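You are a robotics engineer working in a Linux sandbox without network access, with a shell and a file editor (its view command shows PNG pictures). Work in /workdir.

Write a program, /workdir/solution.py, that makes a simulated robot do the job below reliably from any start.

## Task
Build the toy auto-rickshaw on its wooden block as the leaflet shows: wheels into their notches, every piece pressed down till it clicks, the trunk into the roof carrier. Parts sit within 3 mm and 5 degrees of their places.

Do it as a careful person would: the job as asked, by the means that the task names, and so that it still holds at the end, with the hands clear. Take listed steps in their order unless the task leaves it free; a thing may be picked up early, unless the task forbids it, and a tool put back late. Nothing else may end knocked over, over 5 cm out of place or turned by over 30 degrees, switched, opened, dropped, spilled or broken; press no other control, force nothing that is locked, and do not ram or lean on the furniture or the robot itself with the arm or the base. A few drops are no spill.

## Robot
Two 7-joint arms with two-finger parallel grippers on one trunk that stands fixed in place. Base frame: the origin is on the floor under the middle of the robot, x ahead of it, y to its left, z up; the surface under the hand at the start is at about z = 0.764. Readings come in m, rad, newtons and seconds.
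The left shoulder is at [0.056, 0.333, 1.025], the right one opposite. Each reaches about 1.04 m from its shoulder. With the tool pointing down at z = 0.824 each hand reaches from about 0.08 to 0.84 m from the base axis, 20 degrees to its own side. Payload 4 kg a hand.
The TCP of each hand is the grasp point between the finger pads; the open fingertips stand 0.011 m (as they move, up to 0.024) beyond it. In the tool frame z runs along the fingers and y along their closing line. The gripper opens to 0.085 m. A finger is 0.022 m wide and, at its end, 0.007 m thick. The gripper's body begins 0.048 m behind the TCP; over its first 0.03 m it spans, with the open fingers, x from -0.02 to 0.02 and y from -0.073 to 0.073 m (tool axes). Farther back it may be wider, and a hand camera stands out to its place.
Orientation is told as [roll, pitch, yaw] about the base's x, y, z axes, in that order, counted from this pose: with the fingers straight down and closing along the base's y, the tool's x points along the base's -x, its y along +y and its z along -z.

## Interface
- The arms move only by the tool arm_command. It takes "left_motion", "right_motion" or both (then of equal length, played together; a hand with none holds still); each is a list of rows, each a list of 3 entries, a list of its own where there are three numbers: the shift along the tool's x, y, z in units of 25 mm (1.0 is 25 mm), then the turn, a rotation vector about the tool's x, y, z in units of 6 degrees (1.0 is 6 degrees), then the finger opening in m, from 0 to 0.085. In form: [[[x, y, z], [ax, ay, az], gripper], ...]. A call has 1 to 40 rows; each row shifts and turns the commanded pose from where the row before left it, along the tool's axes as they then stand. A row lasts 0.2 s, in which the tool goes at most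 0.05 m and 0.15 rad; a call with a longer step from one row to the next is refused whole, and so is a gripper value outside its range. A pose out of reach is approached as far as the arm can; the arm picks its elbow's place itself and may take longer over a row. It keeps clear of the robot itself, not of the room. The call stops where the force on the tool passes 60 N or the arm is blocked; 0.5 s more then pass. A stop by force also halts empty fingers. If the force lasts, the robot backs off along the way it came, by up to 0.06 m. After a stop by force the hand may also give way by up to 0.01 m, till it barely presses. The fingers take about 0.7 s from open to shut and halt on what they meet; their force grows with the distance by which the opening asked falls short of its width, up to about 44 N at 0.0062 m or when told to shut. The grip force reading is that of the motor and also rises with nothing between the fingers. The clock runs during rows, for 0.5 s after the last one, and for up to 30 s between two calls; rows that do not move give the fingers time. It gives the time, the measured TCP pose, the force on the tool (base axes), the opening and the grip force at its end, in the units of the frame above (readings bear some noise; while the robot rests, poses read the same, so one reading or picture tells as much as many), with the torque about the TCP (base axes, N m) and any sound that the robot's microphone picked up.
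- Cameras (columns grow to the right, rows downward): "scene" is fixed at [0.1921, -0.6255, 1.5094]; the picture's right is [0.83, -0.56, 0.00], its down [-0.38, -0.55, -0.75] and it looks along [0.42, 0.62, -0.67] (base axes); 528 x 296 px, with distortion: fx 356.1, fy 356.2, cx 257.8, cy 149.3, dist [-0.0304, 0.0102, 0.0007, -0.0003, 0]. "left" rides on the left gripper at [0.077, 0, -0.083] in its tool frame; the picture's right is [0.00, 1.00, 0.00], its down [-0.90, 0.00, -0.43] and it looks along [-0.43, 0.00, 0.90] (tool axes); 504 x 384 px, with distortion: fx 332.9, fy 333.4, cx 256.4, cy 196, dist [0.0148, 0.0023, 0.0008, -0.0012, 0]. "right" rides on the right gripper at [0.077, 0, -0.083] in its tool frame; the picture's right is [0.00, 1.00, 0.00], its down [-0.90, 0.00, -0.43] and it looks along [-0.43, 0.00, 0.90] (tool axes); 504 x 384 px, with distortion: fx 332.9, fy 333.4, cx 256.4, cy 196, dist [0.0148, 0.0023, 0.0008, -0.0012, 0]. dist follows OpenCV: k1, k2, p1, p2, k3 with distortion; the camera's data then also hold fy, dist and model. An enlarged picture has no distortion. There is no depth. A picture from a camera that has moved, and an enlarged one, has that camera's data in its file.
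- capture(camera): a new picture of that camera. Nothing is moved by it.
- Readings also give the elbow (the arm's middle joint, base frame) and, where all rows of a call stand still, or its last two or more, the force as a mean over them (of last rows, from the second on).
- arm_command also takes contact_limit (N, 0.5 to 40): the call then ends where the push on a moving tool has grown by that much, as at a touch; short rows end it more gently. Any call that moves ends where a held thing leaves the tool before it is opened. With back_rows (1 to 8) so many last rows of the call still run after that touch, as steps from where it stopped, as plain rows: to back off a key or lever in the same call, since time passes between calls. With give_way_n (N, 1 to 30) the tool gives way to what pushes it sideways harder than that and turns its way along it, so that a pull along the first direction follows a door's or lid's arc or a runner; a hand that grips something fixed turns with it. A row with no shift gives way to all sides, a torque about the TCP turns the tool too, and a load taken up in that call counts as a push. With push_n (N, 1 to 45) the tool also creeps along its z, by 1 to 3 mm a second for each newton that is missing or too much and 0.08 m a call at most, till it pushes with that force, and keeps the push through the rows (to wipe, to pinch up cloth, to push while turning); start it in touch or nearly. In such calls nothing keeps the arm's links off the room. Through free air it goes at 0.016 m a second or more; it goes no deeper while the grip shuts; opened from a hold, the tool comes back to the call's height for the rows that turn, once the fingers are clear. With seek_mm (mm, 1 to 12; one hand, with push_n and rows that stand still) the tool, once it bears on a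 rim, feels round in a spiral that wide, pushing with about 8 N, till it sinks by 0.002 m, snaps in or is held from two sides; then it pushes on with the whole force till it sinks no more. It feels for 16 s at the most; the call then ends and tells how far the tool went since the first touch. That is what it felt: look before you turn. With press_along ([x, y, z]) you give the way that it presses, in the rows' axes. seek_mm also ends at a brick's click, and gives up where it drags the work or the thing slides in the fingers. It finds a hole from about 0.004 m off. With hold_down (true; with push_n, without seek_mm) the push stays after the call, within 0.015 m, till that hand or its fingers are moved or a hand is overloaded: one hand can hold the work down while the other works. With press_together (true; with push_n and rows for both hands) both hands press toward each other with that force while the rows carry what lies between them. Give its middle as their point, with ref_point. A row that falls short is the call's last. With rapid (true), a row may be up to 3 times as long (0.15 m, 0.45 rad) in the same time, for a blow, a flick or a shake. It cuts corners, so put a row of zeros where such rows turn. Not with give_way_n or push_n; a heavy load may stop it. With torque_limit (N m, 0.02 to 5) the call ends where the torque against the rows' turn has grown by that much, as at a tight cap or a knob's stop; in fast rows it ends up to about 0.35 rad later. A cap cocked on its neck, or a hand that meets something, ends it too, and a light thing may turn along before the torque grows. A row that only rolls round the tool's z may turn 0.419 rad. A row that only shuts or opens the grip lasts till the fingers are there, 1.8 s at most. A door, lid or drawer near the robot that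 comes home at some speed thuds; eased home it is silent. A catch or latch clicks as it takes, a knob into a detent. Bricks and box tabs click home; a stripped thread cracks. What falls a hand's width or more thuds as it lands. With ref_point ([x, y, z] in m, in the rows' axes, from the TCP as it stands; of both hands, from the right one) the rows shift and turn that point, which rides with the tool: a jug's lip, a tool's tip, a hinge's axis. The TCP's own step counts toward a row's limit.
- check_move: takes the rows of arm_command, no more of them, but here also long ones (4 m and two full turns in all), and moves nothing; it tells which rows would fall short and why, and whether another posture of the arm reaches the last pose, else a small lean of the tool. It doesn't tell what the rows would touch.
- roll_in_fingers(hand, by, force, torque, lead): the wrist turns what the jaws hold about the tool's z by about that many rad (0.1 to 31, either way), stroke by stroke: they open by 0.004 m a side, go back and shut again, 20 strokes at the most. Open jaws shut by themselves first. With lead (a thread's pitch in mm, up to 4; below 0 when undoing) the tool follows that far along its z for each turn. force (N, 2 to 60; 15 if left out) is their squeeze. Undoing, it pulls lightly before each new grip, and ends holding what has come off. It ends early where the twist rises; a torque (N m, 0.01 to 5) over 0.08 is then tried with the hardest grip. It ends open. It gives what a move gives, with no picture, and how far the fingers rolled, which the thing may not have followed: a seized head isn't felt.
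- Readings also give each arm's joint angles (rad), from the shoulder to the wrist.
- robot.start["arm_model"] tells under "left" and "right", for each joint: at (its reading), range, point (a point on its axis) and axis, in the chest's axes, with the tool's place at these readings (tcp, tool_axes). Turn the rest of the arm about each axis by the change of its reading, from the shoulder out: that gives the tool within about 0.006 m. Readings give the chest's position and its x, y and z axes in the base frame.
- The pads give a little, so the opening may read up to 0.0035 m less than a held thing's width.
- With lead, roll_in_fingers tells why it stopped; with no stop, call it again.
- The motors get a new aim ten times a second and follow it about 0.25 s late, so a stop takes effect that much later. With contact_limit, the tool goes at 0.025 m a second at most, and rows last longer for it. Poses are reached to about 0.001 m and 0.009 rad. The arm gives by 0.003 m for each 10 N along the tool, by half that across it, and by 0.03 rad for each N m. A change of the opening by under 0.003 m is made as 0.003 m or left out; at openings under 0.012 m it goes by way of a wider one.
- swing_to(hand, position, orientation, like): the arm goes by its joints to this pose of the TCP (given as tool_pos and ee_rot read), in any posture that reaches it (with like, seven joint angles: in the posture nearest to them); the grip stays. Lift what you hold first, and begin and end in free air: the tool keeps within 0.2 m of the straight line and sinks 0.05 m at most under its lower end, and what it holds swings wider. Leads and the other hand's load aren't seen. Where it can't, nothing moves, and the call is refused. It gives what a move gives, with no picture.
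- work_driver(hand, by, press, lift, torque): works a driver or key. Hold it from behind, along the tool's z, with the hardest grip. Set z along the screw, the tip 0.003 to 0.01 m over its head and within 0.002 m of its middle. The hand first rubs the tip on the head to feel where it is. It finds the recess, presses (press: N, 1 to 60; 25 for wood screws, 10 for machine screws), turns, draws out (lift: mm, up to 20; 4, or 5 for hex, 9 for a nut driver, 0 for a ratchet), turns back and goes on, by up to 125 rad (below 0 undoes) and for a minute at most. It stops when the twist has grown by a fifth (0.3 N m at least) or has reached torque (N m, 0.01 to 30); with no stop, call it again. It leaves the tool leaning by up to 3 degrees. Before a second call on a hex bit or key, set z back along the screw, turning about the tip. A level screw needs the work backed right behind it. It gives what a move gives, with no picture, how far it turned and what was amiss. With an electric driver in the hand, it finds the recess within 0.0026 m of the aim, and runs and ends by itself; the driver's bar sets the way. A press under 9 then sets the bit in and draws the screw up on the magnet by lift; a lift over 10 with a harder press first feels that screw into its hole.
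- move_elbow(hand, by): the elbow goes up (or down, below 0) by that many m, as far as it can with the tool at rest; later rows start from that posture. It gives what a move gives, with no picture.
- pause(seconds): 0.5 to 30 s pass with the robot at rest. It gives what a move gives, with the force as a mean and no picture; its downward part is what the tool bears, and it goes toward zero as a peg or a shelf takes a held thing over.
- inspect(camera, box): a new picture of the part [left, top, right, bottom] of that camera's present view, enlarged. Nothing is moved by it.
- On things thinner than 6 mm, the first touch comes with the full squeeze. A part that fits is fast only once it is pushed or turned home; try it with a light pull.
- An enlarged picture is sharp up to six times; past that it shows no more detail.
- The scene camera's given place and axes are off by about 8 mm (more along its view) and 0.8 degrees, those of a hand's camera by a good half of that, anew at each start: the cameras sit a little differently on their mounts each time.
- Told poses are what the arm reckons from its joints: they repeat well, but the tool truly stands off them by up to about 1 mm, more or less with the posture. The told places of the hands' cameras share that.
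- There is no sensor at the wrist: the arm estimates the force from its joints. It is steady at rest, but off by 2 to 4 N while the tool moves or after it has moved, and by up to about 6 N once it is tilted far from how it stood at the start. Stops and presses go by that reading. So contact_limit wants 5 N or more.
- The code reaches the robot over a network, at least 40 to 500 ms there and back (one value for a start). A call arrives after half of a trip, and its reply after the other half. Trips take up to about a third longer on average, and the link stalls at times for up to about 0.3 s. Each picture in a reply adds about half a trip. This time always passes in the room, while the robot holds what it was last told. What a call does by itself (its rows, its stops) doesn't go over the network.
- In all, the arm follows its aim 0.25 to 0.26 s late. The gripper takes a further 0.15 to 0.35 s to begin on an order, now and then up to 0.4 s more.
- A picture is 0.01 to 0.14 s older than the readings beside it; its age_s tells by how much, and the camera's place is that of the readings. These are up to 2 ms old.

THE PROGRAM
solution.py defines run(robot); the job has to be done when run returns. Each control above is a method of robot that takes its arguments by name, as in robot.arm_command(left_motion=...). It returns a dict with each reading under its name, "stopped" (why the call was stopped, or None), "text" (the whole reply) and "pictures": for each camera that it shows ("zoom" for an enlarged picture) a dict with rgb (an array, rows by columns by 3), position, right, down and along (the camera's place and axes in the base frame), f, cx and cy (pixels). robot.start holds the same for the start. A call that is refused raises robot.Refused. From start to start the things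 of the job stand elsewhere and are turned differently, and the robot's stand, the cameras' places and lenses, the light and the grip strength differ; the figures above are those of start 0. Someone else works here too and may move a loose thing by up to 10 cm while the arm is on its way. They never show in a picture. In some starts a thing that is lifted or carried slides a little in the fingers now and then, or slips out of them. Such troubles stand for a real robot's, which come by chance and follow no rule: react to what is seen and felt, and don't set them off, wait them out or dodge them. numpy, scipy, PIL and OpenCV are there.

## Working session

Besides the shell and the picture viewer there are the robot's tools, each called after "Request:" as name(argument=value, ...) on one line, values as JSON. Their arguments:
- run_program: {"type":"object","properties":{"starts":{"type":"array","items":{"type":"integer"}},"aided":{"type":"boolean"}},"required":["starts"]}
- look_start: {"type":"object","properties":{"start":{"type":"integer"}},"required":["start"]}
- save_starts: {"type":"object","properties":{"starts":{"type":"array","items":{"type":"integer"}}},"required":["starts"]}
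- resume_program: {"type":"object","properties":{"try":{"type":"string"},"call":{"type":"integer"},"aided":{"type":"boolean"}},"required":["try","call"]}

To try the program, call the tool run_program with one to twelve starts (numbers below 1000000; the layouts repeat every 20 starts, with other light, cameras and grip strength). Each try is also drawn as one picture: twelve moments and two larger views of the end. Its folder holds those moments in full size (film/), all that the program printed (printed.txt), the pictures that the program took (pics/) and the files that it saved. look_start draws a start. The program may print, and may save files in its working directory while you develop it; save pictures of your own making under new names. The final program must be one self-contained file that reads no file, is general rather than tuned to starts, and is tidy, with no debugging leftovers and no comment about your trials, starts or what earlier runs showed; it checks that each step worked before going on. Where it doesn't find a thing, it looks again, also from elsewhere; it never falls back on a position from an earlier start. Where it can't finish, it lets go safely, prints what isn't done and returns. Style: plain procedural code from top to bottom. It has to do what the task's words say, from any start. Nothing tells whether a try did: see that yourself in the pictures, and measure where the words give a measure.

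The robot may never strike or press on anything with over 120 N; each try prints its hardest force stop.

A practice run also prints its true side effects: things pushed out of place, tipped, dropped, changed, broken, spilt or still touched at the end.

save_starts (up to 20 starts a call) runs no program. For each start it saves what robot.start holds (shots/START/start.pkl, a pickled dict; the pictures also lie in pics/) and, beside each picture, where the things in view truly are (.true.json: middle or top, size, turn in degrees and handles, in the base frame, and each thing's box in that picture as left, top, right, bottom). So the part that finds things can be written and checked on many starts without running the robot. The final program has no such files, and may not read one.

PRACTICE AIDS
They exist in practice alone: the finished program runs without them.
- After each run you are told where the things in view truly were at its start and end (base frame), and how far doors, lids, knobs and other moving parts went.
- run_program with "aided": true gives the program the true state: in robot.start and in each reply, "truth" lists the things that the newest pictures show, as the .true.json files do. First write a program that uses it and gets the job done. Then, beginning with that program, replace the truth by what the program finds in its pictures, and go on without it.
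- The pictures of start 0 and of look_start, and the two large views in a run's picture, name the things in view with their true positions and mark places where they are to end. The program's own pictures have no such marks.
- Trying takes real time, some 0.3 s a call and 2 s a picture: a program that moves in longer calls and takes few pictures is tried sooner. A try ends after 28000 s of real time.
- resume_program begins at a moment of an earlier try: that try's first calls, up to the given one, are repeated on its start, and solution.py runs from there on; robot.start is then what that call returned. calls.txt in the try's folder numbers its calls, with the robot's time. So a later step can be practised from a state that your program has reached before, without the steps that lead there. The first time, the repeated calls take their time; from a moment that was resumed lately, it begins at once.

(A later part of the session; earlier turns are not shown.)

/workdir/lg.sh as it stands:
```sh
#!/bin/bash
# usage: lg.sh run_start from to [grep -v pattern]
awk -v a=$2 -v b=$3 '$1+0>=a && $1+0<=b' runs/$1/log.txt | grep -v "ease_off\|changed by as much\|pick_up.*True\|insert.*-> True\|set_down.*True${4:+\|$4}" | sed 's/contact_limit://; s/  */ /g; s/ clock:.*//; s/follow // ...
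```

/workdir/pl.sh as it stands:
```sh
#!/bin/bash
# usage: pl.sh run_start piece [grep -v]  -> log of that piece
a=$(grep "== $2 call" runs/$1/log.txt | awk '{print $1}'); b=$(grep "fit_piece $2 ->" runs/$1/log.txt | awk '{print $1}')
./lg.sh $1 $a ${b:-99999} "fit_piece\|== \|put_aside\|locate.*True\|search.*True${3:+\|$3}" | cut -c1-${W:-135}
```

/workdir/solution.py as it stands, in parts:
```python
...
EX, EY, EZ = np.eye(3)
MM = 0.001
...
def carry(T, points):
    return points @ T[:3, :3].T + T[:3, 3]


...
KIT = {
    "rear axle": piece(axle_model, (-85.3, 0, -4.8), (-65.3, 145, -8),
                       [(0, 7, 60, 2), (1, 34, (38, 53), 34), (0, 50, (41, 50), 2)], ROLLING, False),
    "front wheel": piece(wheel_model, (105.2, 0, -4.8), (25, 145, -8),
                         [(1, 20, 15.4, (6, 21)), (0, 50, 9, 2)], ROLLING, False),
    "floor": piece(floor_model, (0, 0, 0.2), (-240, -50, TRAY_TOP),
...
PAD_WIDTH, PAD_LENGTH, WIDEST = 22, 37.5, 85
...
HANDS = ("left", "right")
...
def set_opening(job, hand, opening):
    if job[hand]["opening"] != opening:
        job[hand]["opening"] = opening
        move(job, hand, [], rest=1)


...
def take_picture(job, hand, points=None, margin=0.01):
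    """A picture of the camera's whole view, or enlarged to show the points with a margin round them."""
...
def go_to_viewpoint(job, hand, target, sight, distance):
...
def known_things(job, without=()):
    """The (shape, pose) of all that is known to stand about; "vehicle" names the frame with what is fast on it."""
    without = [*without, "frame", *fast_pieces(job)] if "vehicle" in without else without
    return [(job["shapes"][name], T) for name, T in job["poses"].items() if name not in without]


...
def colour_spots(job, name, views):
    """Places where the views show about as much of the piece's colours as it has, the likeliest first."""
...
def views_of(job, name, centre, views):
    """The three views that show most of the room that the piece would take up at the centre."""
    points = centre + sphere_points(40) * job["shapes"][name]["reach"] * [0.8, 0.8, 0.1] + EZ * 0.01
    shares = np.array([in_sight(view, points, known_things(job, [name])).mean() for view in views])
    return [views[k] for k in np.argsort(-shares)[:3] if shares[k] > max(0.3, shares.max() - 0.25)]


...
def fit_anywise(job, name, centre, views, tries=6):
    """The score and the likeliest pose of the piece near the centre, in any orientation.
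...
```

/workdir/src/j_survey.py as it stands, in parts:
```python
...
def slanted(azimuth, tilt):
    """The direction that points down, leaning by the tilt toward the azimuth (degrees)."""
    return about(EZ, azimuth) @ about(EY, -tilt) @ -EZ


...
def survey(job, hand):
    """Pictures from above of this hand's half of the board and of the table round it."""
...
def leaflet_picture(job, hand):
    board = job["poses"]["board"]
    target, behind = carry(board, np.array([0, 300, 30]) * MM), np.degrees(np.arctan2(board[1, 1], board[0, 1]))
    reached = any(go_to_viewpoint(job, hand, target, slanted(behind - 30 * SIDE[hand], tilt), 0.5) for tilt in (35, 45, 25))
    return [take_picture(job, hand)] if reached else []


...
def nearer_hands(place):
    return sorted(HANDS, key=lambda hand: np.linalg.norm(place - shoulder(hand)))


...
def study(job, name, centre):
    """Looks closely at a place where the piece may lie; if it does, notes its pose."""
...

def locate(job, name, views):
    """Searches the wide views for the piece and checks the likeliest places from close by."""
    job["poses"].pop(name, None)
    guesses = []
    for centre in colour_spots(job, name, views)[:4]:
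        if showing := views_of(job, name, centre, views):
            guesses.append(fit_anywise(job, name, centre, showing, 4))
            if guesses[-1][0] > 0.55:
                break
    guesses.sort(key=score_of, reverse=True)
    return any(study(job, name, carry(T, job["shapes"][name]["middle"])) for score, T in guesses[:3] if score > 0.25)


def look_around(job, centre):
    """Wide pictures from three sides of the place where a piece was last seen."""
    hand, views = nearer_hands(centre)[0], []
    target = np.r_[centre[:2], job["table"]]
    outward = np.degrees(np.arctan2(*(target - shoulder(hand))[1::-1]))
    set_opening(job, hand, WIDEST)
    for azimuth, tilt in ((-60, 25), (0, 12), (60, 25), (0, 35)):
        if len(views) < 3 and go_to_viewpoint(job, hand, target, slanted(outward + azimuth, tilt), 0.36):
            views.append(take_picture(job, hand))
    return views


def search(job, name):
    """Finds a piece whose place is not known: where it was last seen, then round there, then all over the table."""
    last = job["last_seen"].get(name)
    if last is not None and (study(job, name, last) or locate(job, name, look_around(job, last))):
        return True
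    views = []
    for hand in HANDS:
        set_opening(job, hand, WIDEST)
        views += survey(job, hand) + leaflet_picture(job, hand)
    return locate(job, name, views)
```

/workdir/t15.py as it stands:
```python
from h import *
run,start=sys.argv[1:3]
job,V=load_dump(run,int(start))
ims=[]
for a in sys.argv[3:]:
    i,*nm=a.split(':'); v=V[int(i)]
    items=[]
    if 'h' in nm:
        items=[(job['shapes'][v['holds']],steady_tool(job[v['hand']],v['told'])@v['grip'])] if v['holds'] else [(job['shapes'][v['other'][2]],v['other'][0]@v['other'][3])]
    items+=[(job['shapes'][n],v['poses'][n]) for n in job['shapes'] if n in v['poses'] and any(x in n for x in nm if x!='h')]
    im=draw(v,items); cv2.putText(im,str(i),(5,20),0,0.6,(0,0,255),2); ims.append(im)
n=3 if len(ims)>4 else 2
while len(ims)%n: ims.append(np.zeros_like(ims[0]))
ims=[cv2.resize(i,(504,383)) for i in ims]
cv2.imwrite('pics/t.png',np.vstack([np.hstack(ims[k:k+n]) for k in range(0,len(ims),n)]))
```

```bash
cd /workdir && cut -c1-200 runs/021_start126/log.txt | grep -v push_down | head -50; python t15.py 021 126 0 3:cowl 4:cowl 5:cowl
```

```text
1089 == cowl call 489 frame [542 -95.3 805]
1089  PLAN cowl <337.6 247.3 -33.9|0.8 -77.5 87.6> NONE
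1089  SHOVE [right <362.3 178.7 1.4|180.0 0.0 -0.4> <362.5 214.7 1.4|180.0 0.0 -0.4>]
1132   study cowl v0.. True 0.741 <335.3 261.2 -33.3|43.5 -88.8 48.3>
1132  search cowl -> True
1132  PLAN cowl <335.3 261.2 -33.3|43.5 -88.8 48.3> r w49 come61 go61 tilt 29>30 tip(7 -39 24) lean0 STOP <343.2 156.9 -16.5|69.6 -90.0 0.0> 5s
1148   track v3 0.76 (-0.3 -0.7 0.4|-0.5 0.7 0.0)
1156  pick_up cowl -> True
1159   check_grip v6 v7 0.83 (0.0 -0.1 -0.3|0.6 -1.1 1.2) | r4 0.00(0.0 0.0 0.0) l5 0.73(-0.2 0.1 -0.1)
1169   lower {contact_limit:5} at [296.8, 156.8, -26.2] F [-0.7, 2.0, 4.6] w49.1 
1172  set_down cowl -> True
1172  PLAN cowl <343.4 157.4 -16.5|69.6 -90.0 0.0> r w56 come68 go68 tilt 30>60 tip(2 5 21) lean0 STOP <-318.4 -14.7 17.0|-90.0 -0.0 -90.4> 2s
1179   track v8 0.77 (-0.0 0.2 0.1|-0.3 0.2 0.1)
1187  pick_up cowl -> True
1195   check_grip v11 v12 0.78 (0.0 -0.5 -0.6|-0.2 -0.6 0.0) | r9 0.00(0.0 0.0 0.0) l10 0.70(-0.2 -0.0 -0.0)
1205     ! stopped in row 12 (right hand): the force on the tool changed by as much as was asked; the commanded pose now lies on the row's li
1205   lower {contact_limit:5} at [-364.5, -14.3, 7.6] F [-0.7, 2.0, 2.1] w56.0 
1209  set_down cowl -> True
1209  PLAN cowl <-317.4 -14.7 17.0|-90.0 -0.0 -90.4> l w17 come29 go29 tilt 45>45 tip(0 -42 24) lean0 3s
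1230   track v13 0.57 (-0.1 0.0 0.0|0.1 0.3 -0.0)
1238  pick_up cowl -> True
1247   check_grip v16 v17 0.77 (0.3 0.2 -0.6|-0.2 -0.0 -0.0) | l14 0.71(0.0 -0.7 0.0) r15 0.69(-0.8 -0.3 1.4)
1256   check_grip v20 v21 0.63 (0.1 -0.3 0.0|-0.3 0.2 0.1) | l18 0.43(0.3 -0.2 0.0) r19 0.57(-0.7 -0.4 2.1)
1265   lower {contact_limit:10} at [0.9, 0.5, 1.3] F [-3.0, 1.1, 4.5] w16.8 
1271   check_grip v24 v25 0.67 (-0.1 0.5 0.0|0.4 -0.2 0.1) | l22 0.43(0.4 0.8 0.0) r23 0.59(-0.9 -0.7 1.8)
1279  insert cowl -> True
1279  inspect_piece v28 v29 0.53 (-0.4 0.7 1.0|0.1 -0.0 0.0) | l26 0.58(-0.1 -0.1 0.0) r27 0.64(-0.8 -0.5 1.8)
1304     ! stopped in row 9 (right hand): the force on the tool changed by as much as was asked; the commanded pose now lies on the row's lin
1304   lower {contact_limit:8} at [51.8, 3.8, 59.9] F [-0.7, 0.9, 2.2] w0.0 
1316     !  heard: snap
1322  press_home cowl -> right
1322 fit_piece cowl -> True
1322 END fitted 10
```

View /workdir/pics/t.png

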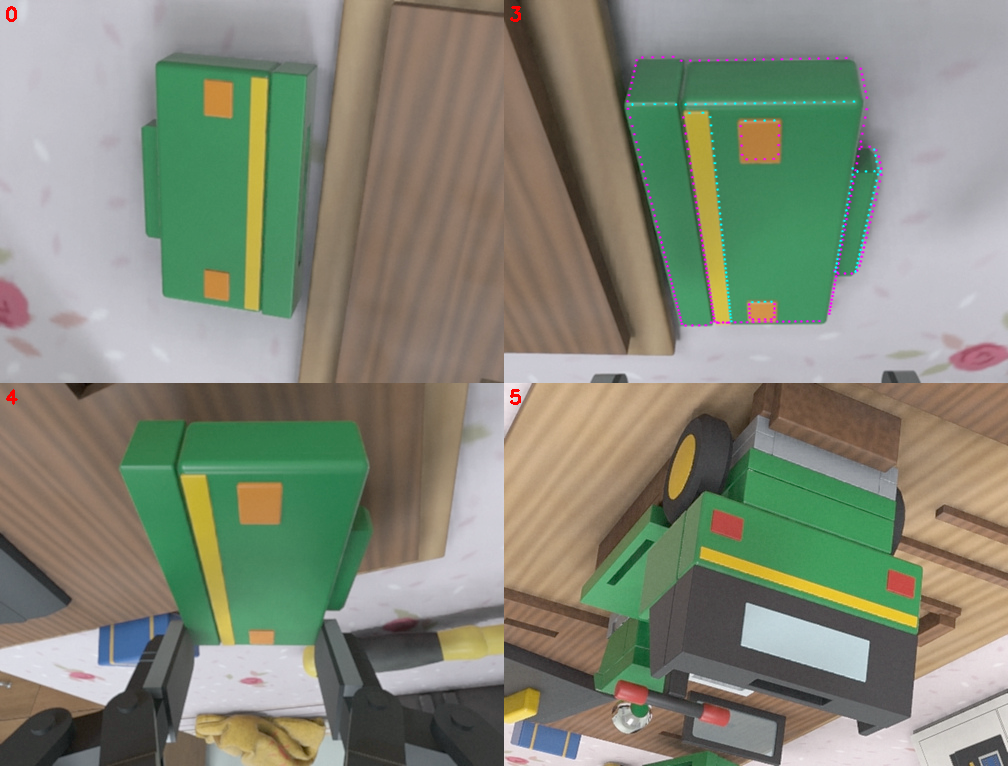

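```bash
cd /workdir && python - <<'E'
p='src/j_survey.py'; s=open(p).read()
old=s[s.index('def locate'):s.index('def look_around')]
s=s.replace(old,'''def locate(job, name, views, centres=None):
    """Searches the wide views for the piece, by its colours or at the given centres, and checks the likeliest places."""
    job["poses"].pop(name, None)
    guesses = []
    for centre in colour_spots(job, name, views)[:4] if centres is None else centres:
        if showing := views_of(job, name, centre, views):
            guesses.append(fit_anywise(job, name, centre, showing, 4))
            if guesses[-1][0] > 0.55:
                break
    guesses.sort(key=score_of, reverse=True)
    return any(study(job, name, carry(T, job["shapes"][name]["middle"])) for score, T in guesses[:3] if score > 0.25)


def landing(job, name, point):
    """Where the piece's middle would come to rest if it fell straight down from the point."""
    reach = job["shapes"][name]["reach"]
    tops = np.vstack([carry(T, shape["skin"]["p"]) for shape, T in known_things(job, [name])])
    under = (np.linalg.norm(tops[:, :2] - point[:2], axis=1) < 0.3 * reach) & (tops[:, 2] < point[2])
    return np.r_[point[:2], min(point[2], tops[under, 2].max(initial=job["table"]) + 0.5 * reach)]


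def search_vehicle(job, name, near):
    """Looks for a piece that has fallen onto or into the vehicle, beginning near a point."""
    frame, step = job["poses"]["frame"], max(20, 0.7 * job["shapes"][name]["reach"] / MM)
    hand, views = nearer_hands(frame[:3, 3])[0], []
    set_opening(job, hand, WIDEST)
    for azimuth, tilt in ((0, 0), (0, 40), (90, 30), (-90, 30), (180, 20)):
        if go_to_viewpoint(job, hand, frame[:3, 3] + EZ * 0.04, slanted(azimuth, tilt), 0.32):
            views.append(take_picture(job, hand))
    grid = np.array(list(itertools.product(np.arange(-125, 125, step), np.arange(-50, 70, step), (60, 160)))) * MM
    centres = np.unique(np.round([landing(job, name, point) for point in carry(frame, grid)], 3), axis=0)
    return locate(job, name, views, centres[np.argsort(np.linalg.norm(centres - near, axis=1))])


''')
old=s[s.index('def search(job'):]
s=s.replace(old,'''def search(job, name):
    """Finds a piece whose place is not known: under where it was last seen, round there, all over the table, on the vehicle."""
    last = landing(job, name, job["last_seen"].get(name, (job["poses"]["board"] @ KIT[name]["pocket"])[:3, 3]))
    if study(job, name, last) or locate(job, name, look_around(job, last)):
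        return True
    views = []
    for hand in HANDS:
        set_opening(job, hand, WIDEST)
        views += survey(job, hand) + leaflet_picture(job, hand)
    return locate(job, name, views) or search_vehicle(job, name, last)
''')
open(p,'w').write(s)
E
./build.sh x_dev.py && python -c "import ast;ast.parse(open('solution.py').read())" && cat st.py && cp -r src src_022
```

```text
# per piece: summary of lower/push results over runs.  usage: st.py RUN [piece substr]
import sys,glob,re
out={}
for f in sorted(glob.glob(f'runs/{sys.argv[1]}_start*/log.txt')):
    s=f.split('start')[1].split('/')[0]; piece=None; snap=False
    for l in open(f):
        m=re.search(r'== (.*) call',l)
        if m: piece=m.group(1); row=out.setdefault(piece,{}).setdefault(s,[]); continue
        if piece is None: continue
        if 'heard: snap' in l: snap=True
        if 'thud' in l or 'left the tool' in l: row.append('DROP')
        m=re.search(r'(lower|push_down) \{(.*?)\} at \[(.*?)\] F \[(.*?)\]',l)
        if m:
            p=[float(x) for x in m.group(3).split(',')]; F=[float(x) for x in m.group(4).split(',')]
            if m.group(1)=='lower':
                lim=m.group(2).split(':')[1]
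                row.append(('(%.1f %.1f %.1f)'%tuple(p) if abs(p[2])<20 and lim!='8' else 'tip' if lim=='8' else 'set')+('*' if snap else ''))
            else:
                if row and row[-1].startswith('P'): row.pop()
                row.append('P%.0f'%F[2]+('(%.1f %.1f %.1f)'%tuple(p) if abs(p[2])<9 else '')+('*' if snap else ''))
            snap=False
        for k,t in (('pick_up.*False','pickX'),('insert.*False','insX'),('search.*->','search'),('STOP','stop'),('HANDOVER','HO'),('NONE','NONE'),('NOPATH','NOPATH'),('CRASH','CRASH')):
            if re.search(k,l): row.append(t)
for p,d in out.items():
    if len(sys.argv)>2 and not any(a in p for a in sys.argv[2:]): continue
    print(p)
    for s,r in d.items(): print('  ',s,' '.join(r[:22]).replace('-0.0','0').replace('0.0','0'),'...%d'%len(r) if len(r)>22 else '')
```

Request:
run_program(starts=[130,131,132,135,136,137,138,139,146,145])

```text
start 130: the program ran to its end; ended at 1139 s after 628 calls; force stops 0; side effects: none; picture: runs/022_start130/film.png
truly, at the start (base frame, m): rear axle middle [0.685, -0.029, 0.797], turned -90.0 degrees; front wheel middle [0.734, -0.132, 0.797], turned 177.0 degrees; toy trunk middle [0.585, -0.47, 0.793], turned -90.0 degrees; toy floor middle [0.49, 0.18, 0.798], turned -90.0 degrees; front mudguard middle [0.668, 0.07, 0.794], turned 130.0 degrees; toy headlamp middle [0.605, 0.089, 0.789], turned -90.0 degrees; passenger seat middle [0.605, 0.282, 0.804], turned -90.0 degrees; driver seat middle [0.605, 0.2, 0.788], turned -90.0 degrees; toy handlebar middle [0.605, 0.145, 0.806], turned -90.0 degrees; front cowl middle [0.783, -0.391, 0.772], turned -3.0 degrees; toy windscreen middle [0.665, -0.325, 0.796], turned -90.0 degrees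; rear shell middle [0.665, -0.459, 0.821], turned -90.0 degrees; grille door middle [0.71, 0.26, 0.817], turned -90.0 degrees; grille door middle [0.67, 0.26, 0.817], turned -90.0 degrees; toy canopy middle [0.49, -0.372, 0.792], turned -90.0 degrees; roof carrier middle [0.631, -0.182, 0.783], turned -63.0 degrees
truly, at the end (base frame, m): rear axle middle [0.541, -0.009, 0.8], turned -90.0 degrees; front wheel middle [0.542, -0.199, 0.8], turned 90.0 degrees; toy trunk middle [0.542, -0.029, 0.933], turned -90.0 degrees; toy floor middle [0.541, -0.059, 0.824], turned -90.0 degrees; front mudguard middle [0.541, -0.19, 0.82], turned -90.0 degrees; toy headlamp middle [0.541, -0.192, 0.85], turned -89.0 degrees; passenger seat middle [0.541, -0.016, 0.84], turned -90.0 degrees; driver seat middle [0.541, -0.101, 0.824], turned -90.0 degrees; toy handlebar middle [0.541, -0.124, 0.841], turned 90.0 degrees; front cowl middle [0.541, -0.14, 0.836], turned -90.0 degrees; toy windscreen middle [0.541, -0.14, 0.881], turned -90.0 degrees; rear shell middle [0.541, -0.002, 0.856], turned -90.0 degrees; grille door middle [0.589, -0.086, 0.852], turned -90.0 degrees; grille door middle [0.493, -0.086, 0.852], turned 90.0 degrees; toy canopy middle [0.542, -0.061, 0.917], turned -90.0 degrees; roof carrier middle [0.542, -0.029, 0.92], turned 89.0 degrees
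The rickshaw is built.

start 131: the program ran to its end; ended at 1523 s after 717 calls; force stops 1, the hardest at 60 N; side effects: none; picture: runs/022_start131/film.png
truly, at the start (base frame, m): rear axle middle [0.716, 0.092, 0.793], turned -84.0 degrees; front wheel middle [0.626, -0.055, 0.797], turned 134.0 degrees; toy trunk middle [0.585, -0.328, 0.793], turned 78.0 degrees; toy floor middle [0.49, 0.23, 0.798], turned -90.0 degrees; front mudguard middle [0.414, -0.059, 0.786], turned -38.0 degrees; toy headlamp middle [0.605, 0.139, 0.789], turned -90.0 degrees; passenger seat middle [0.768, 0.394, 0.789], turned 23.0 degrees; driver seat middle [0.604, 0.329, 0.788], turned -1.0 degrees; toy handlebar middle [0.605, 0.195, 0.806], turned -90.0 degrees; front cowl middle [0.775, -0.342, 0.776], turned 1.0 degrees; toy windscreen middle [0.665, -0.275, 0.796], turned -90.0 degrees; rear shell middle [0.665, -0.409, 0.821], turned -90.0 degrees; grille door middle [0.71, 0.31, 0.817], turned -90.0 degrees; grille door middle [0.67, 0.31, 0.817], turned -90.0 degrees; toy canopy middle [0.49, -0.323, 0.792], turned -90.0 degrees; roof carrier middle [0.731, -0.15, 0.782], turned -103.0 degrees
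truly, at the end (base frame, m): rear axle middle [0.536, 0.046, 0.807], turned -87.0 degrees; front wheel middle [0.543, -0.144, 0.802], turned -84.0 degrees; toy trunk middle [0.585, -0.328, 0.793], turned 78.0 degrees; toy floor middle [0.537, -0.005, 0.829], turned -88.0 degrees; front mudguard middle [0.542, -0.136, 0.821], turned -88.0 degrees; toy headlamp middle [0.539, -0.139, 0.852], turned -88.0 degrees; passenger seat middle [0.534, 0.037, 0.846], turned -88.0 degrees; driver seat middle [0.538, -0.047, 0.828], turned 92.0 degrees; toy handlebar middle [0.538, -0.071, 0.844], turned 92.0 degrees; front cowl middle [0.47, 0.297, 0.808], turned -89.0 degrees; toy windscreen middle [0.665, -0.275, 0.796], turned -90.0 degrees; rear shell middle [0.532, 0.05, 0.863], turned -88.0 degrees; grille door middle [0.711, 0.31, 0.817], turned -90.0 degrees; grille door middle [0.671, 0.31, 0.817], turned -90.0 degrees; toy canopy middle [0.49, -0.323, 0.792], turned -90.0 degrees; roof carrier middle [0.731, -0.15, 0.782], turned -103.0 degrees
Not fitted: cowl, windscreen, right door, left door, canopy, roof carrier, trunk

start 132: the program ran to its end; ended at 1266 s after 606 calls; force stops 0; side effects: none; picture: runs/022_start132/film.png
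truly, at the start (base frame, m): rear axle middle [0.635, 0.071, 0.797], turned -90.0 degrees; front wheel middle [0.691, -0.028, 0.797], turned 4.0 degrees; toy trunk middle [0.535, -0.37, 0.793], turned -90.0 degrees; toy floor middle [0.44, 0.28, 0.798], turned -90.0 degrees; front mudguard middle [0.677, 0.142, 0.791], turned -170.0 degrees; toy headlamp middle [0.555, 0.189, 0.789], turned -90.0 degrees; passenger seat middle [0.555, 0.382, 0.804], turned -90.0 degrees; driver seat middle [0.555, 0.3, 0.788], turned -90.0 degrees; toy handlebar middle [0.555, 0.245, 0.806], turned -90.0 degrees; front cowl middle [0.729, -0.287, 0.777], turned 0.0 degrees; toy windscreen middle [0.615, -0.225, 0.796], turned -90.0 degrees; rear shell middle [0.615, -0.359, 0.821], turned -90.0 degrees; grille door middle [0.66, 0.36, 0.817], turned -90.0 degrees; grille door middle [0.62, 0.36, 0.817], turned -90.0 degrees; toy canopy middle [0.44, -0.273, 0.792], turned -90.0 degrees; roof carrier middle [0.687, -0.139, 0.783], turned 50.0 degrees
truly, at the end (base frame, m): rear axle middle [0.491, 0.09, 0.8], turned -90.0 degrees; front wheel middle [0.491, -0.1, 0.8], turned -90.0 degrees; toy trunk middle [0.492, 0.069, 0.933], turned 90.0 degrees; toy floor middle [0.491, 0.039, 0.824], turned -90.0 degrees; front mudguard middle [0.49, -0.092, 0.82], turned -90.0 degrees; toy headlamp middle [0.49, -0.094, 0.85], turned -90.0 degrees; passenger seat middle [0.491, 0.082, 0.84], turned -91.0 degrees; driver seat middle [0.491, -0.003, 0.824], turned 90.0 degrees; toy handlebar middle [0.49, -0.026, 0.841], turned 90.0 degrees; front cowl middle [0.49, -0.042, 0.836], turned -91.0 degrees; toy windscreen middle [0.49, -0.042, 0.881], turned 89.0 degrees; rear shell middle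 [0.491, 0.096, 0.856], turned -90.0 degrees; grille door middle [0.539, 0.012, 0.852], turned 90.0 degrees; grille door middle [0.443, 0.013, 0.852], turned 89.0 degrees; toy canopy middle [0.491, 0.037, 0.917], turned -90.0 degrees; roof carrier middle [0.491, 0.069, 0.92], turned -90.0 degrees
The rickshaw is built.

start 135: the program ran to its end; ended at 1620 s after 734 calls; force stops 0; side effects: none; picture: runs/022_start135/film.png
truly, at the start (base frame, m): rear axle middle [0.685, -0.029, 0.797], turned -90.0 degrees; front wheel middle [0.637, -0.118, 0.797], turned 8.0 degrees; toy trunk middle [0.581, -0.32, 0.793], turned 89.0 degrees; toy floor middle [0.49, 0.18, 0.798], turned -90.0 degrees; front mudguard middle [0.434, 0.008, 0.789], turned 136.0 degrees; toy headlamp middle [0.605, 0.089, 0.789], turned -90.0 degrees; passenger seat middle [0.605, 0.282, 0.804], turned -90.0 degrees; driver seat middle [0.521, 0.342, 0.781], turned 72.0 degrees; toy handlebar middle [0.605, 0.145, 0.806], turned -90.0 degrees; front cowl middle [0.775, -0.361, 0.776], turned 0.0 degrees; toy windscreen middle [0.665, -0.325, 0.796], turned -90.0 degrees; rear shell middle [0.665, -0.459, 0.821], turned -90.0 degrees; grille door middle [0.71, 0.26, 0.817], turned -90.0 degrees; grille door middle [0.67, 0.26, 0.817], turned -90.0 degrees; toy canopy middle [0.49, -0.373, 0.792], turned -90.0 degrees; roof carrier middle [0.665, -0.225, 0.783], turned -90.0 degrees
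truly, at the end (base frame, m): rear axle middle [0.542, -0.009, 0.8], turned -90.0 degrees; front wheel middle [0.542, -0.199, 0.8], turned -90.0 degrees; toy trunk middle [0.541, -0.029, 0.933], turned 90.0 degrees; toy floor middle [0.542, -0.059, 0.824], turned -90.0 degrees; front mudguard middle [0.541, -0.19, 0.82], turned -90.0 degrees; toy headlamp middle [0.541, -0.192, 0.85], turned -90.0 degrees; passenger seat middle [0.542, -0.016, 0.84], turned -90.0 degrees; driver seat middle [0.542, -0.101, 0.824], turned -90.0 degrees; toy handlebar middle [0.541, -0.124, 0.841], turned 90.0 degrees; front cowl middle [0.541, -0.14, 0.836], turned -90.0 degrees; toy windscreen middle [0.541, -0.14, 0.881], turned -90.0 degrees; rear shell middle [0.542, -0.002, 0.856], turned -90.0 degrees; grille door middle [0.59, -0.086, 0.852], turned -90.0 degrees; grille door middle [0.494, -0.086, 0.852], turned 90.0 degrees; toy canopy middle [0.542, -0.061, 0.917], turned -90.0 degrees; roof carrier middle [0.542, -0.029, 0.92], turned -90.0 degrees
The rickshaw is built.

start 136: the program ran to its end; ended at 1750 s after 711 calls; force stops 0; side effects: none; picture: runs/022_start136/film.png
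truly, at the start (base frame, m): rear axle middle [0.735, -0.079, 0.797], turned -90.0 degrees; front wheel middle [0.502, -0.203, 0.797], turned -128.0 degrees; toy trunk middle [0.635, -0.52, 0.793], turned -90.0 degrees; toy floor middle [0.54, 0.13, 0.798], turned -90.0 degrees; front mudguard middle [0.711, 0.006, 0.794], turned 89.0 degrees; toy headlamp middle [0.655, 0.039, 0.789], turned -90.0 degrees; passenger seat middle [0.655, 0.232, 0.804], turned -90.0 degrees; driver seat middle [0.748, 0.301, 0.778], turned 70.0 degrees; toy handlebar middle [0.655, 0.095, 0.806], turned -90.0 degrees; front cowl middle [0.715, -0.425, 0.801], turned -90.0 degrees; toy windscreen middle [0.715, -0.375, 0.796], turned -90.0 degrees; rear shell middle [0.715, -0.509, 0.821], turned -90.0 degrees; grille door middle [0.76, 0.21, 0.817], turned -90.0 degrees; grille door middle [0.72, 0.21, 0.817], turned -90.0 degrees; toy canopy middle [0.539, -0.354, 0.792], turned -3.0 degrees; roof carrier middle [0.789, -0.284, 0.783], turned -165.0 degrees
truly, at the end (base frame, m): rear axle middle [0.591, -0.042, 0.806], turned -90.0 degrees; front wheel middle [0.591, -0.232, 0.8], turned 90.0 degrees; toy trunk middle [0.636, -0.52, 0.793], turned -90.0 degrees; toy floor middle [0.591, -0.093, 0.827], turned -90.0 degrees; front mudguard middle [0.592, -0.224, 0.819], turned -90.0 degrees; toy headlamp middle [0.592, -0.227, 0.85], turned -88.0 degrees; passenger seat middle [0.591, -0.05, 0.845], turned -90.0 degrees; driver seat middle [0.591, -0.135, 0.826], turned 90.0 degrees; toy handlebar middle [0.592, -0.158, 0.842], turned -90.0 degrees; front cowl middle [0.534, 0.198, 0.808], turned -90.0 degrees; toy windscreen middle [0.716, -0.375, 0.796], turned -90.0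 degrees; rear shell middle [0.591, -0.037, 0.862], turned -90.0 degrees; grille door middle [0.761, 0.21, 0.817], turned -90.0 degrees; grille door middle [0.721, 0.21, 0.817], turned -90.0 degrees; toy canopy middle [0.54, -0.354, 0.792], turned -3.0 degrees; roof carrier middle [0.789, -0.283, 0.783], turned -164.0 degrees
Not fitted: cowl, windscreen, right door, left door, canopy, roof carrier, trunk

start 137: the program ran to its end; ended at 1114 s after 536 calls; force stops 0; side effects: none; picture: runs/022_start137/film.png
truly, at the start (base frame, m): rear axle middle [0.735, -0.029, 0.797], turned -90.0 degrees; front wheel middle [0.489, -0.113, 0.797], turned 20.0 degrees; toy trunk middle [0.562, -0.516, 0.784], turned 2.0 degrees; toy floor middle [0.54, 0.18, 0.798], turned -90.0 degrees; front mudguard middle [0.735, 0.07, 0.794], turned -90.0 degrees; toy headlamp middle [0.655, 0.089, 0.789], turned -90.0 degrees; passenger seat middle [0.655, 0.282, 0.804], turned -90.0 degrees; driver seat middle [0.655, 0.2, 0.788], turned -90.0 degrees; toy handlebar middle [0.655, 0.145, 0.806], turned -90.0 degrees; front cowl middle [0.715, -0.375, 0.801], turned -90.0 degrees; toy windscreen middle [0.715, -0.325, 0.796], turned -90.0 degrees; rear shell middle [0.715, -0.459, 0.821], turned -90.0 degrees; grille door middle [0.76, 0.26, 0.817], turned -90.0 degrees; grille door middle [0.72, 0.26, 0.817], turned -90.0 degrees; toy canopy middle [0.54, -0.373, 0.792], turned -90.0 degrees; roof carrier middle [0.766, -0.184, 0.783], turned -60.0 degrees
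truly, at the end (base frame, m): rear axle middle [0.592, -0.009, 0.8], turned -90.0 degrees; front wheel middle [0.591, -0.199, 0.8], turned -90.0 degrees; toy trunk middle [0.592, -0.029, 0.933], turned -90.0 degrees; toy floor middle [0.592, -0.059, 0.824], turned -90.0 degrees; front mudguard middle [0.592, -0.19, 0.82], turned -90.0 degrees; toy headlamp middle [0.592, -0.193, 0.85], turned -90.0 degrees; passenger seat middle [0.592, -0.016, 0.84], turned -90.0 degrees; driver seat middle [0.592, -0.101, 0.824], turned -90.0 degrees; toy handlebar middle [0.591, -0.124, 0.841], turned -90.0 degrees; front cowl middle [0.591, -0.141, 0.836], turned -90.0 degrees; toy windscreen middle [0.591, -0.141, 0.881], turned -91.0 degrees; rear shell middle [0.592, -0.003, 0.856], turned -91.0 degrees; grille door middle [0.64, -0.087, 0.852], turned -90.0 degrees; grille door middle [0.544, -0.086, 0.852], turned -91.0 degrees; toy canopy middle [0.592, -0.062, 0.917], turned -90.0 degrees; roof carrier middle [0.592, -0.029, 0.92], turned -90.0 degrees
The rickshaw is built.

start 138: the program ran to its end; ended at 951 s after 547 calls; force stops 0; side effects: none; picture: runs/022_start138/film.png
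truly, at the start (base frame, m): rear axle middle [0.685, 0.121, 0.797], turned -90.0 degrees; front wheel middle [0.463, 0.019, 0.797], turned 58.0 degrees; toy trunk middle [0.585, -0.32, 0.793], turned -90.0 degrees; toy floor middle [0.49, 0.33, 0.798], turned -90.0 degrees; front mudguard middle [0.741, 0.193, 0.791], turned -167.0 degrees; toy headlamp middle [0.605, 0.239, 0.789], turned -90.0 degrees; passenger seat middle [0.605, 0.432, 0.804], turned -90.0 degrees; driver seat middle [0.605, 0.35, 0.788], turned -90.0 degrees; toy handlebar middle [0.605, 0.295, 0.806], turned -90.0 degrees; front cowl middle [0.665, -0.225, 0.801], turned -90.0 degrees; toy windscreen middle [0.665, -0.175, 0.796], turned -90.0 degrees; rear shell middle [0.665, -0.309, 0.821], turned -90.0 degrees; grille door middle [0.71, 0.41, 0.817], turned -90.0 degrees; grille door middle [0.67, 0.41, 0.817], turned -90.0 degrees; toy canopy middle [0.49, -0.223, 0.792], turned -90.0 degrees; roof carrier middle [0.761, -0.14, 0.778], turned -90.0 degrees
truly, at the end (base frame, m): rear axle middle [0.542, 0.14, 0.8], turned -90.0 degrees; front wheel middle [0.54, -0.05, 0.8], turned 89.0 degrees; toy trunk middle [0.541, 0.12, 0.933], turned -90.0 degrees; toy floor middle [0.542, 0.09, 0.824], turned -90.0 degrees; front mudguard middle [0.541, -0.041, 0.82], turned -90.0 degrees; toy headlamp middle [0.541, -0.044, 0.85], turned -90.0 degrees; passenger seat middle [0.542, 0.133, 0.84], turned -90.0 degrees; driver seat middle [0.541, 0.048, 0.824], turned 89.0 degrees; toy handlebar middle [0.541, 0.025, 0.841], turned -91.0 degrees; front cowl middle [0.541, 0.008, 0.836], turned -91.0 degrees; toy windscreen middle [0.541, 0.008, 0.881], turned 89.0 degrees; rear shell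 middle [0.542, 0.146, 0.856], turned -90.0 degrees; grille door middle [0.589, 0.063, 0.852], turned 90.0 degrees; grille door middle [0.493, 0.063, 0.852], turned -91.0 degrees; toy canopy middle [0.542, 0.087, 0.917], turned -90.0 degrees; roof carrier middle [0.542, 0.12, 0.92], turned -91.0 degrees
The rickshaw is built.

start 139: the program ran to its end; ended at 1272 s after 565 calls; force stops 0; side effects: none; picture: runs/022_start139/film.png
truly, at the start (base frame, m): rear axle middle [0.685, 0.121, 0.797], turned -90.0 degrees; front wheel middle [0.738, 0.01, 0.797], turned -38.0 degrees; toy trunk middle [0.585, -0.32, 0.793], turned -90.0 degrees; toy floor middle [0.49, 0.33, 0.798], turned -90.0 degrees; front mudguard middle [0.685, 0.22, 0.794], turned -90.0 degrees; toy headlamp middle [0.605, 0.239, 0.789], turned -90.0 degrees; passenger seat middle [0.605, 0.432, 0.804], turned -90.0 degrees; driver seat middle [0.517, 0.5, 0.778], turned 81.0 degrees; toy handlebar middle [0.605, 0.295, 0.806], turned -90.0 degrees; front cowl middle [0.767, -0.216, 0.778], turned 0.0 degrees; toy windscreen middle [0.665, -0.175, 0.796], turned -90.0 degrees; rear shell middle [0.665, -0.309, 0.821], turned -90.0 degrees; grille door middle [0.71, 0.41, 0.817], turned -90.0 degrees; grille door middle [0.67, 0.41, 0.817], turned -90.0 degrees; toy canopy middle [0.49, -0.223, 0.792], turned -90.0 degrees; roof carrier middle [0.665, -0.075, 0.783], turned -90.0 degrees
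truly, at the end (base frame, m): rear axle middle [0.542, 0.139, 0.8], turned -90.0 degrees; front wheel middle [0.542, -0.051, 0.8], turned -90.0 degrees; toy trunk middle [0.542, 0.118, 0.933], turned -90.0 degrees; toy floor middle [0.542, 0.089, 0.824], turned -90.0 degrees; front mudguard middle [0.541, -0.042, 0.82], turned -91.0 degrees; toy headlamp middle [0.541, -0.045, 0.85], turned -90.0 degrees; passenger seat middle [0.542, 0.132, 0.84], turned -90.0 degrees; driver seat middle [0.541, 0.047, 0.824], turned -90.0 degrees; toy handlebar middle [0.541, 0.024, 0.841], turned -90.0 degrees; front cowl middle [0.541, 0.007, 0.836], turned -91.0 degrees; toy windscreen middle [0.541, 0.008, 0.881], turned -90.0 degrees; rear shell middle [0.542, 0.145, 0.856], turned -90.0 degrees; grille door middle [0.589, 0.062, 0.852], turned -90.0 degrees; grille door middle [0.493, 0.062, 0.852], turned -91.0 degrees; toy canopy middle [0.542, 0.086, 0.917], turned -90.0 degrees; roof carrier middle [0.542, 0.119, 0.92], turned -90.0 degrees
The rickshaw is built.

start 146: the program ran to its end; ended at 1281 s after 647 calls; force stops 0; side effects: none; picture: runs/022_start146/film.png
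truly, at the start (base frame, m): rear axle middle [0.685, -0.029, 0.797], turned -90.0 degrees; front wheel middle [0.63, -0.114, 0.797], turned 44.0 degrees; toy trunk middle [0.568, -0.521, 0.782], turned -180.0 degrees; toy floor middle [0.49, 0.18, 0.798], turned -90.0 degrees; front mudguard middle [0.671, 0.05, 0.793], turned 165.0 degrees; toy headlamp middle [0.605, 0.089, 0.789], turned -90.0 degrees; passenger seat middle [0.605, 0.282, 0.804], turned -90.0 degrees; driver seat middle [0.652, 0.347, 0.78], turned 90.0 degrees; toy handlebar middle [0.605, 0.145, 0.806], turned -90.0 degrees; front cowl middle [0.77, -0.431, 0.777], turned 0.0 degrees; toy windscreen middle [0.665, -0.325, 0.796], turned -90.0 degrees; rear shell middle [0.665, -0.459, 0.821], turned -90.0 degrees; grille door middle [0.71, 0.26, 0.817], turned -90.0 degrees; grille door middle [0.67, 0.26, 0.817], turned -90.0 degrees; toy canopy middle [0.483, -0.386, 0.792], turned -15.0 degrees; roof carrier middle [0.621, -0.236, 0.783], turned -91.0 degrees
truly, at the end (base frame, m): rear axle middle [0.542, -0.01, 0.8], turned -91.0 degrees; front wheel middle [0.539, -0.2, 0.8], turned -91.0 degrees; toy trunk middle [0.543, -0.031, 0.933], turned 89.0 degrees; toy floor middle [0.541, -0.06, 0.824], turned -91.0 degrees; front mudguard middle [0.538, -0.191, 0.82], turned -91.0 degrees; toy headlamp middle [0.538, -0.193, 0.85], turned -91.0 degrees; passenger seat middle [0.542, -0.017, 0.84], turned -91.0 degrees; driver seat middle [0.54, -0.102, 0.824], turned -91.0 degrees; toy handlebar middle [0.54, -0.125, 0.841], turned -91.0 degrees; front cowl middle [0.54, -0.141, 0.836], turned -91.0 degrees; toy windscreen middle [0.54, -0.141, 0.881], turned -91.0 degrees; rear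 shell middle [0.542, -0.003, 0.856], turned -91.0 degrees; grille door middle [0.589, -0.088, 0.852], turned -91.0 degrees; grille door middle [0.493, -0.086, 0.852], turned 88.0 degrees; toy canopy middle [0.542, -0.062, 0.917], turned -91.0 degrees; roof carrier middle [0.542, -0.03, 0.92], turned -91.0 degrees
The rickshaw is built.

start 145: the program ran to its end; ended at 1230 s after 586 calls; force stops 0; side effects: none; picture: runs/022_start145/film.png
truly, at the start (base frame, m): rear axle middle [0.635, 0.121, 0.797], turned -90.0 degrees; front wheel middle [0.587, 0.011, 0.797], turned 44.0 degrees; toy trunk middle [0.535, -0.32, 0.793], turned -90.0 degrees; toy floor middle [0.44, 0.33, 0.798], turned -90.0 degrees; front mudguard middle [0.635, 0.22, 0.794], turned -90.0 degrees; toy headlamp middle [0.555, 0.239, 0.789], turned -90.0 degrees; passenger seat middle [0.725, 0.455, 0.789], turned 0.0 degrees; driver seat middle [0.555, 0.35, 0.788], turned -90.0 degrees; toy handlebar middle [0.555, 0.295, 0.806], turned -90.0 degrees; front cowl middle [0.738, -0.251, 0.772], turned -176.0 degrees; toy windscreen middle [0.615, -0.175, 0.796], turned -90.0 degrees; rear shell middle [0.615, -0.309, 0.821], turned -90.0 degrees; grille door middle [0.66, 0.41, 0.817], turned -90.0 degrees; grille door middle [0.62, 0.41, 0.817], turned -90.0 degrees; toy canopy middle [0.44, -0.223, 0.792], turned -90.0 degrees; roof carrier middle [0.682, -0.03, 0.782], turned 117.0 degrees
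truly, at the end (base frame, m): rear axle middle [0.493, 0.141, 0.8], turned -91.0 degrees; front wheel middle [0.488, -0.05, 0.8], turned -91.0 degrees; toy trunk middle [0.535, -0.32, 0.793], turned -90.0 degrees; toy floor middle [0.492, 0.091, 0.824], turned -91.0 degrees; front mudguard middle [0.489, -0.04, 0.82], turned -92.0 degrees; toy headlamp middle [0.489, -0.043, 0.85], turned -92.0 degrees; passenger seat middle [0.493, 0.134, 0.84], turned -91.0 degrees; driver seat middle [0.491, 0.049, 0.824], turned 88.0 degrees; toy handlebar middle [0.49, 0.026, 0.841], turned -91.0 degrees; front cowl middle [0.738, -0.251, 0.772], turned -176.0 degrees; toy windscreen middle [0.615, -0.175, 0.796], turned -90.0 degrees; rear shell middle [0.493, 0.147, 0.856], turned -91.0 degrees; grille door middle [0.704, 0.411, 0.778], turned -89.0 degrees; grille door middle [0.686, 0.41, 0.789], turned -95.0 degrees; toy canopy middle [0.44, -0.222, 0.792], turned -90.0 degrees; roof carrier middle [0.683, -0.03, 0.782], turned 117.0 degrees
Not fitted: cowl, windscreen, right door, left door, canopy, roof carrier, trunk
```

```bash
cd /workdir; for s in 131 136; do echo "#### $s"; ./pl.sh 022_start$s "rear shell" | cut -c1-180 | head -30; done
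```

```text
#### 131
 669 PLAN rear shell <340.9 125.8 -25.0|0 -0.1 -0.3> r w20 come32 go32 tilt 0>0 tip(-0 0 65) 2s
 686 track v146 0.73 (-1.4 -2.7 0.2|-0.3 0.4 0.2)
 696 check_grip v149 v150 0.60 (0.4 0.4 -5.3|0.5 -0.3 0.2) | r147 0.59(0.6 -0.4 0) l148 0.72(-0.3 0.4 0)
 702 check_grip v153 v154 0.59 (0.7 -0.1 -0.1|-0.1 -0.4 0) | r151 0.52(-0.3 0.1 0) l152 0.57(0.1 0.2 0.1)
 709 lower {10} at [0.5 1.0 1.1] F [-0.7 0.1 5.4] w20.0 
 710 push_down {} at [0.3 1.0 0.8] F [-1.4 -0.6 10.9] w20.0 
 712 push_down {} at [0.3 1.1 0.8] F [-1.3 -0.8 15.0] w20.0 
 713 push_down {} at [0.3 1.1 0.7] F [-2.0 -1.5 20.5] w20.0 
 715 push_down {} at [0.1 1.4 0.6] F [-3.5 -2.6 25.8] w20.0 
 716 push_down {} at [-0.4 1.5 0.5] F [-4.8 -3.8 31.0] w20.0 
 718 push_down {} at [-0.7 1.9 0.4] F [-5.8 -4.7 34.9] w20.0 
 719 push_down {} at [-0.8 2.2 0.4] F [-6.5 -5.3 37.5] w20.0 
 724 check_grip v157 v158 0.59 (0.2 -0.4 0.2|-0.3 -0.2 0) | r155 0.51(-0.3 -0.2 0) l156 0.59(-0.2 0.5 0)
 729 inspect_piece v161 v162 0.65 (0.7 0.3 1.0|-0.1 -0.5 0.1) | r159 0.77(0 0.3 0) l160 0.63(0 0.1 0)
 743 lower {8} at [-116.0 1.6 97.7] F [-1.4 -1.0 6.6] w0.0 
 744 push_down {} at [-116.0 1.9 97.3] F [-1.5 -1.1 10.1] w0.0 
 746 push_down {} at [-116.3 2.3 96.2] F [-2.3 -2.1 13.9] w0.0 
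 747 push_down {} at [-116.3 2.4 94.8] F [-2.9 -2.3 16.8] w0.0 
 749 push_down {} at [-116.4 2.6 94.5] F [-4.2 -3.4 22.2] w0.0 
 750 push_down {} at [-116.4 2.7 94.4] F [-5.0 -4.3 27.9] w0.0 
 752 push_down {} at [-116.7 2.8 94.3] F [-5.4 -4.8 31.7] w0.0 
 754 ! heard: snap
 754 push_down {} at [-116.1 2.5 93.0] F [-6.9 -5.7 35.8] w0.0 
 760 press_home rear shell -> right
 760 PLAN cowl <295.2 254.3 -32.8|0 -78.3 91.5> r w49 come61 go61 tilt 2>0 tip(4 -42 24) lean14 STOP <343.1 157.0 -16.5|70.1 -90.0 0> 1
#### 136
 736 PLAN rear shell <341.1 125.3 -25.1|0 -0.1 0> r w20 come32 go32 tilt 0>0 tip(-0 0 65) 2s
 744 track v143 0.67 (-0.9 -1.3 0.1|-0.1 0.3 0.3)
 757 check_grip v146 v147 0.59 (0.5 0.3 -1.2|0.3 -0.4 0.1) | r144 0.52(0.1 -0.2 0) l145 0.76(-0.3 0.4 0.2)
 766 check_grip v150 v151 0.56 (0.4 0 -0.5|0 -0.2 0.2) | r148 0.48(-0.1 0.1 0) l149 0.62(-0.3 0.2 0.4)
 776 lower {10} at [-0.2 0.6 0.9] F [-0.9 -1.2 6.2] w19.9 
 778 push_down {} at [-0.2 0.8 0.8] F [-2.2 -1.6 11.8] w19.9 
 780 push_down {} at [-0.3 0.8 0.7] F [-2.9 -2.1 15.9] w19.9 
 782 push_down {} at [-0.4 0.9 0.6] F [-4.2 -3.2 21.5] w19.9 
 784 push_down {} at [-0.5 1.0 0.6] F [-5.7 -4.0 27.0] w19.9 
 786 push_down {} at [-0.6 0.9 0.6] F [-7.1 -5.1 32.7] w19.9 
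 787 push_down {} at [-0.6 1.0 0.6] F [-7.8 -5.6 35.3] w19.9 
 793 check_grip v154 v155 0.56 (-0.2 0 0.5|-0.1 0.1 0.1) | r152 0.46(-0.4 -0.2 0) l153 0.60(-0.3 0.1 0.2)
 801 inspect_piece v158 v159 0.60 (0.9 0.1 1.2|0.1 -0.5 -0.2) | r156 0.69(-0.5 -0.1 0) l157 0.66(-0.2 0 0.5)
 814 lower {8} at [-115.8 0.6 97.6] F [-1.1 -3.2 5.3] w0.0 
 816 push_down {} at [-116.0 0.7 97.1] F [-1.3 -3.5 9.3] w0.0 
 818 push_down {} at [-115.9 1.0 96.5] F [-2.1 -3.4 14.2] w0.0 
 820 push_down {} at [-115.9 1.4 94.4] F [-2.9 -4.0 17.1] w0.0 
 821 push_down {} at [-116.0 1.6 94.0] F [-4.5 -5.6 21.7] w0.0 
 823 push_down {} at [-116.0 1.7 93.9] F [-6.0 -6.6 27.5] w0.0 
 825 push_down {} at [-116.0 2.0 94.0] F [-5.3 -5.3 32.5] w0.0 
 827 ! heard: snap
 827 push_down {} at [-115.6 1.8 93.0] F [-11.0 -8.3 38.3] w0.0 
 835 press_home rear shell -> right
 835 PLAN cowl <280.2 125.3 -24.9|0 -0.1 0.3> r w17 come29 go29 tilt 15>15 tip(0 -47 24) 4s
```

```bash
cd /workdir && head -12 runs/022_start145/log.txt | cut -c1-170; ./pl.sh 022_start145 "cowl" | cut -c1-180 | head -30
```

```text
  87 get_bearings  -> True
 115  study front wheel v21.. True 0.747 <42.3 97.2 -7.2|0.0 1.2 133.7>
 115 locate front wheel -> True
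 136  study headlamp v24.. True 0.579 <-185.8 65.2 -22.8|20.7 0.3 -1.2>
 136 locate headlamp -> True
 154  study passenger seat v27.. True 0.821 <-404.8 202.7 -9.6|-174.3 -81.2 82.5>
 154 locate passenger seat -> True
 179  study handlebar v30.. False 0.347 None
 179 locate handlebar -> False
 179 locate cowl -> False
 207  study windscreen v33.. False 0.178 None
 207 locate windscreen -> False
 808 press_home rear shell -> left
 830 study cowl v188.. False 0.144 None
 861 study cowl v194.. False 0.264 None
 875 study cowl v197.. False 0.207 None
 895 study cowl v200.. False 0.00191 None
 895 locate cowl -> False
 959 study cowl v213.. True 0.485 <-362.3 239.8 -43.6|-1.5 61.3 -88.6>
 959 PLAN cowl <-362.3 239.8 -43.6|-1.5 61.3 -88.6> NONE
 959 SHOVE None
 979 study cowl v216.. True 0.469 <-362.6 240.0 -44.2|-4.0 60.3 -90.5>
 979 PLAN cowl <-362.6 240.0 -44.2|-4.0 60.3 -90.5> NONE
 979 SHOVE None
 999 study cowl v219.. True 0.494 <-362.6 238.6 -40.1|-6.2 60.5 -91.9>
 999 PLAN cowl <-362.6 238.6 -40.1|-6.2 60.5 -91.9> NONE
 999 SHOVE None
1020 study cowl v222.. True 0.467 <-360.8 239.2 -40.9|3.2 61.1 -86.0>
1020 PLAN cowl <-360.8 239.2 -40.9|3.2 61.1 -86.0> NONE
1020 SHOVE None
1040 study cowl v225.. True 0.474 <-361.6 238.2 -39.8|2.3 60.1 -87.1>
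1040 PLAN cowl <-361.6 238.2 -39.8|2.3 60.1 -87.1> NONE
1040 SHOVE None
1061 study cowl v228.. True 0.457 <-362.5 239.0 -40.9|-5.5 59.9 -91.4>
1061 PLAN cowl <-362.5 239.0 -40.9|-5.5 59.9 -91.4> NONE
1061 SHOVE None
1080 study cowl v231.. True 0.459 <-363.0 238.6 -40.2|-6.3 60.3 -91.9>
1080 PLAN cowl <-363.0 238.6 -40.2|-6.3 60.3 -91.9> NONE
1080 SHOVE None
1100 study cowl v234.. True 0.467 <-360.8 238.9 -40.5|3.8 61.1 -85.8>
1100 PLAN cowl <-360.8 238.9 -40.5|3.8 61.1 -85.8> NONE
1100 SHOVE None
```

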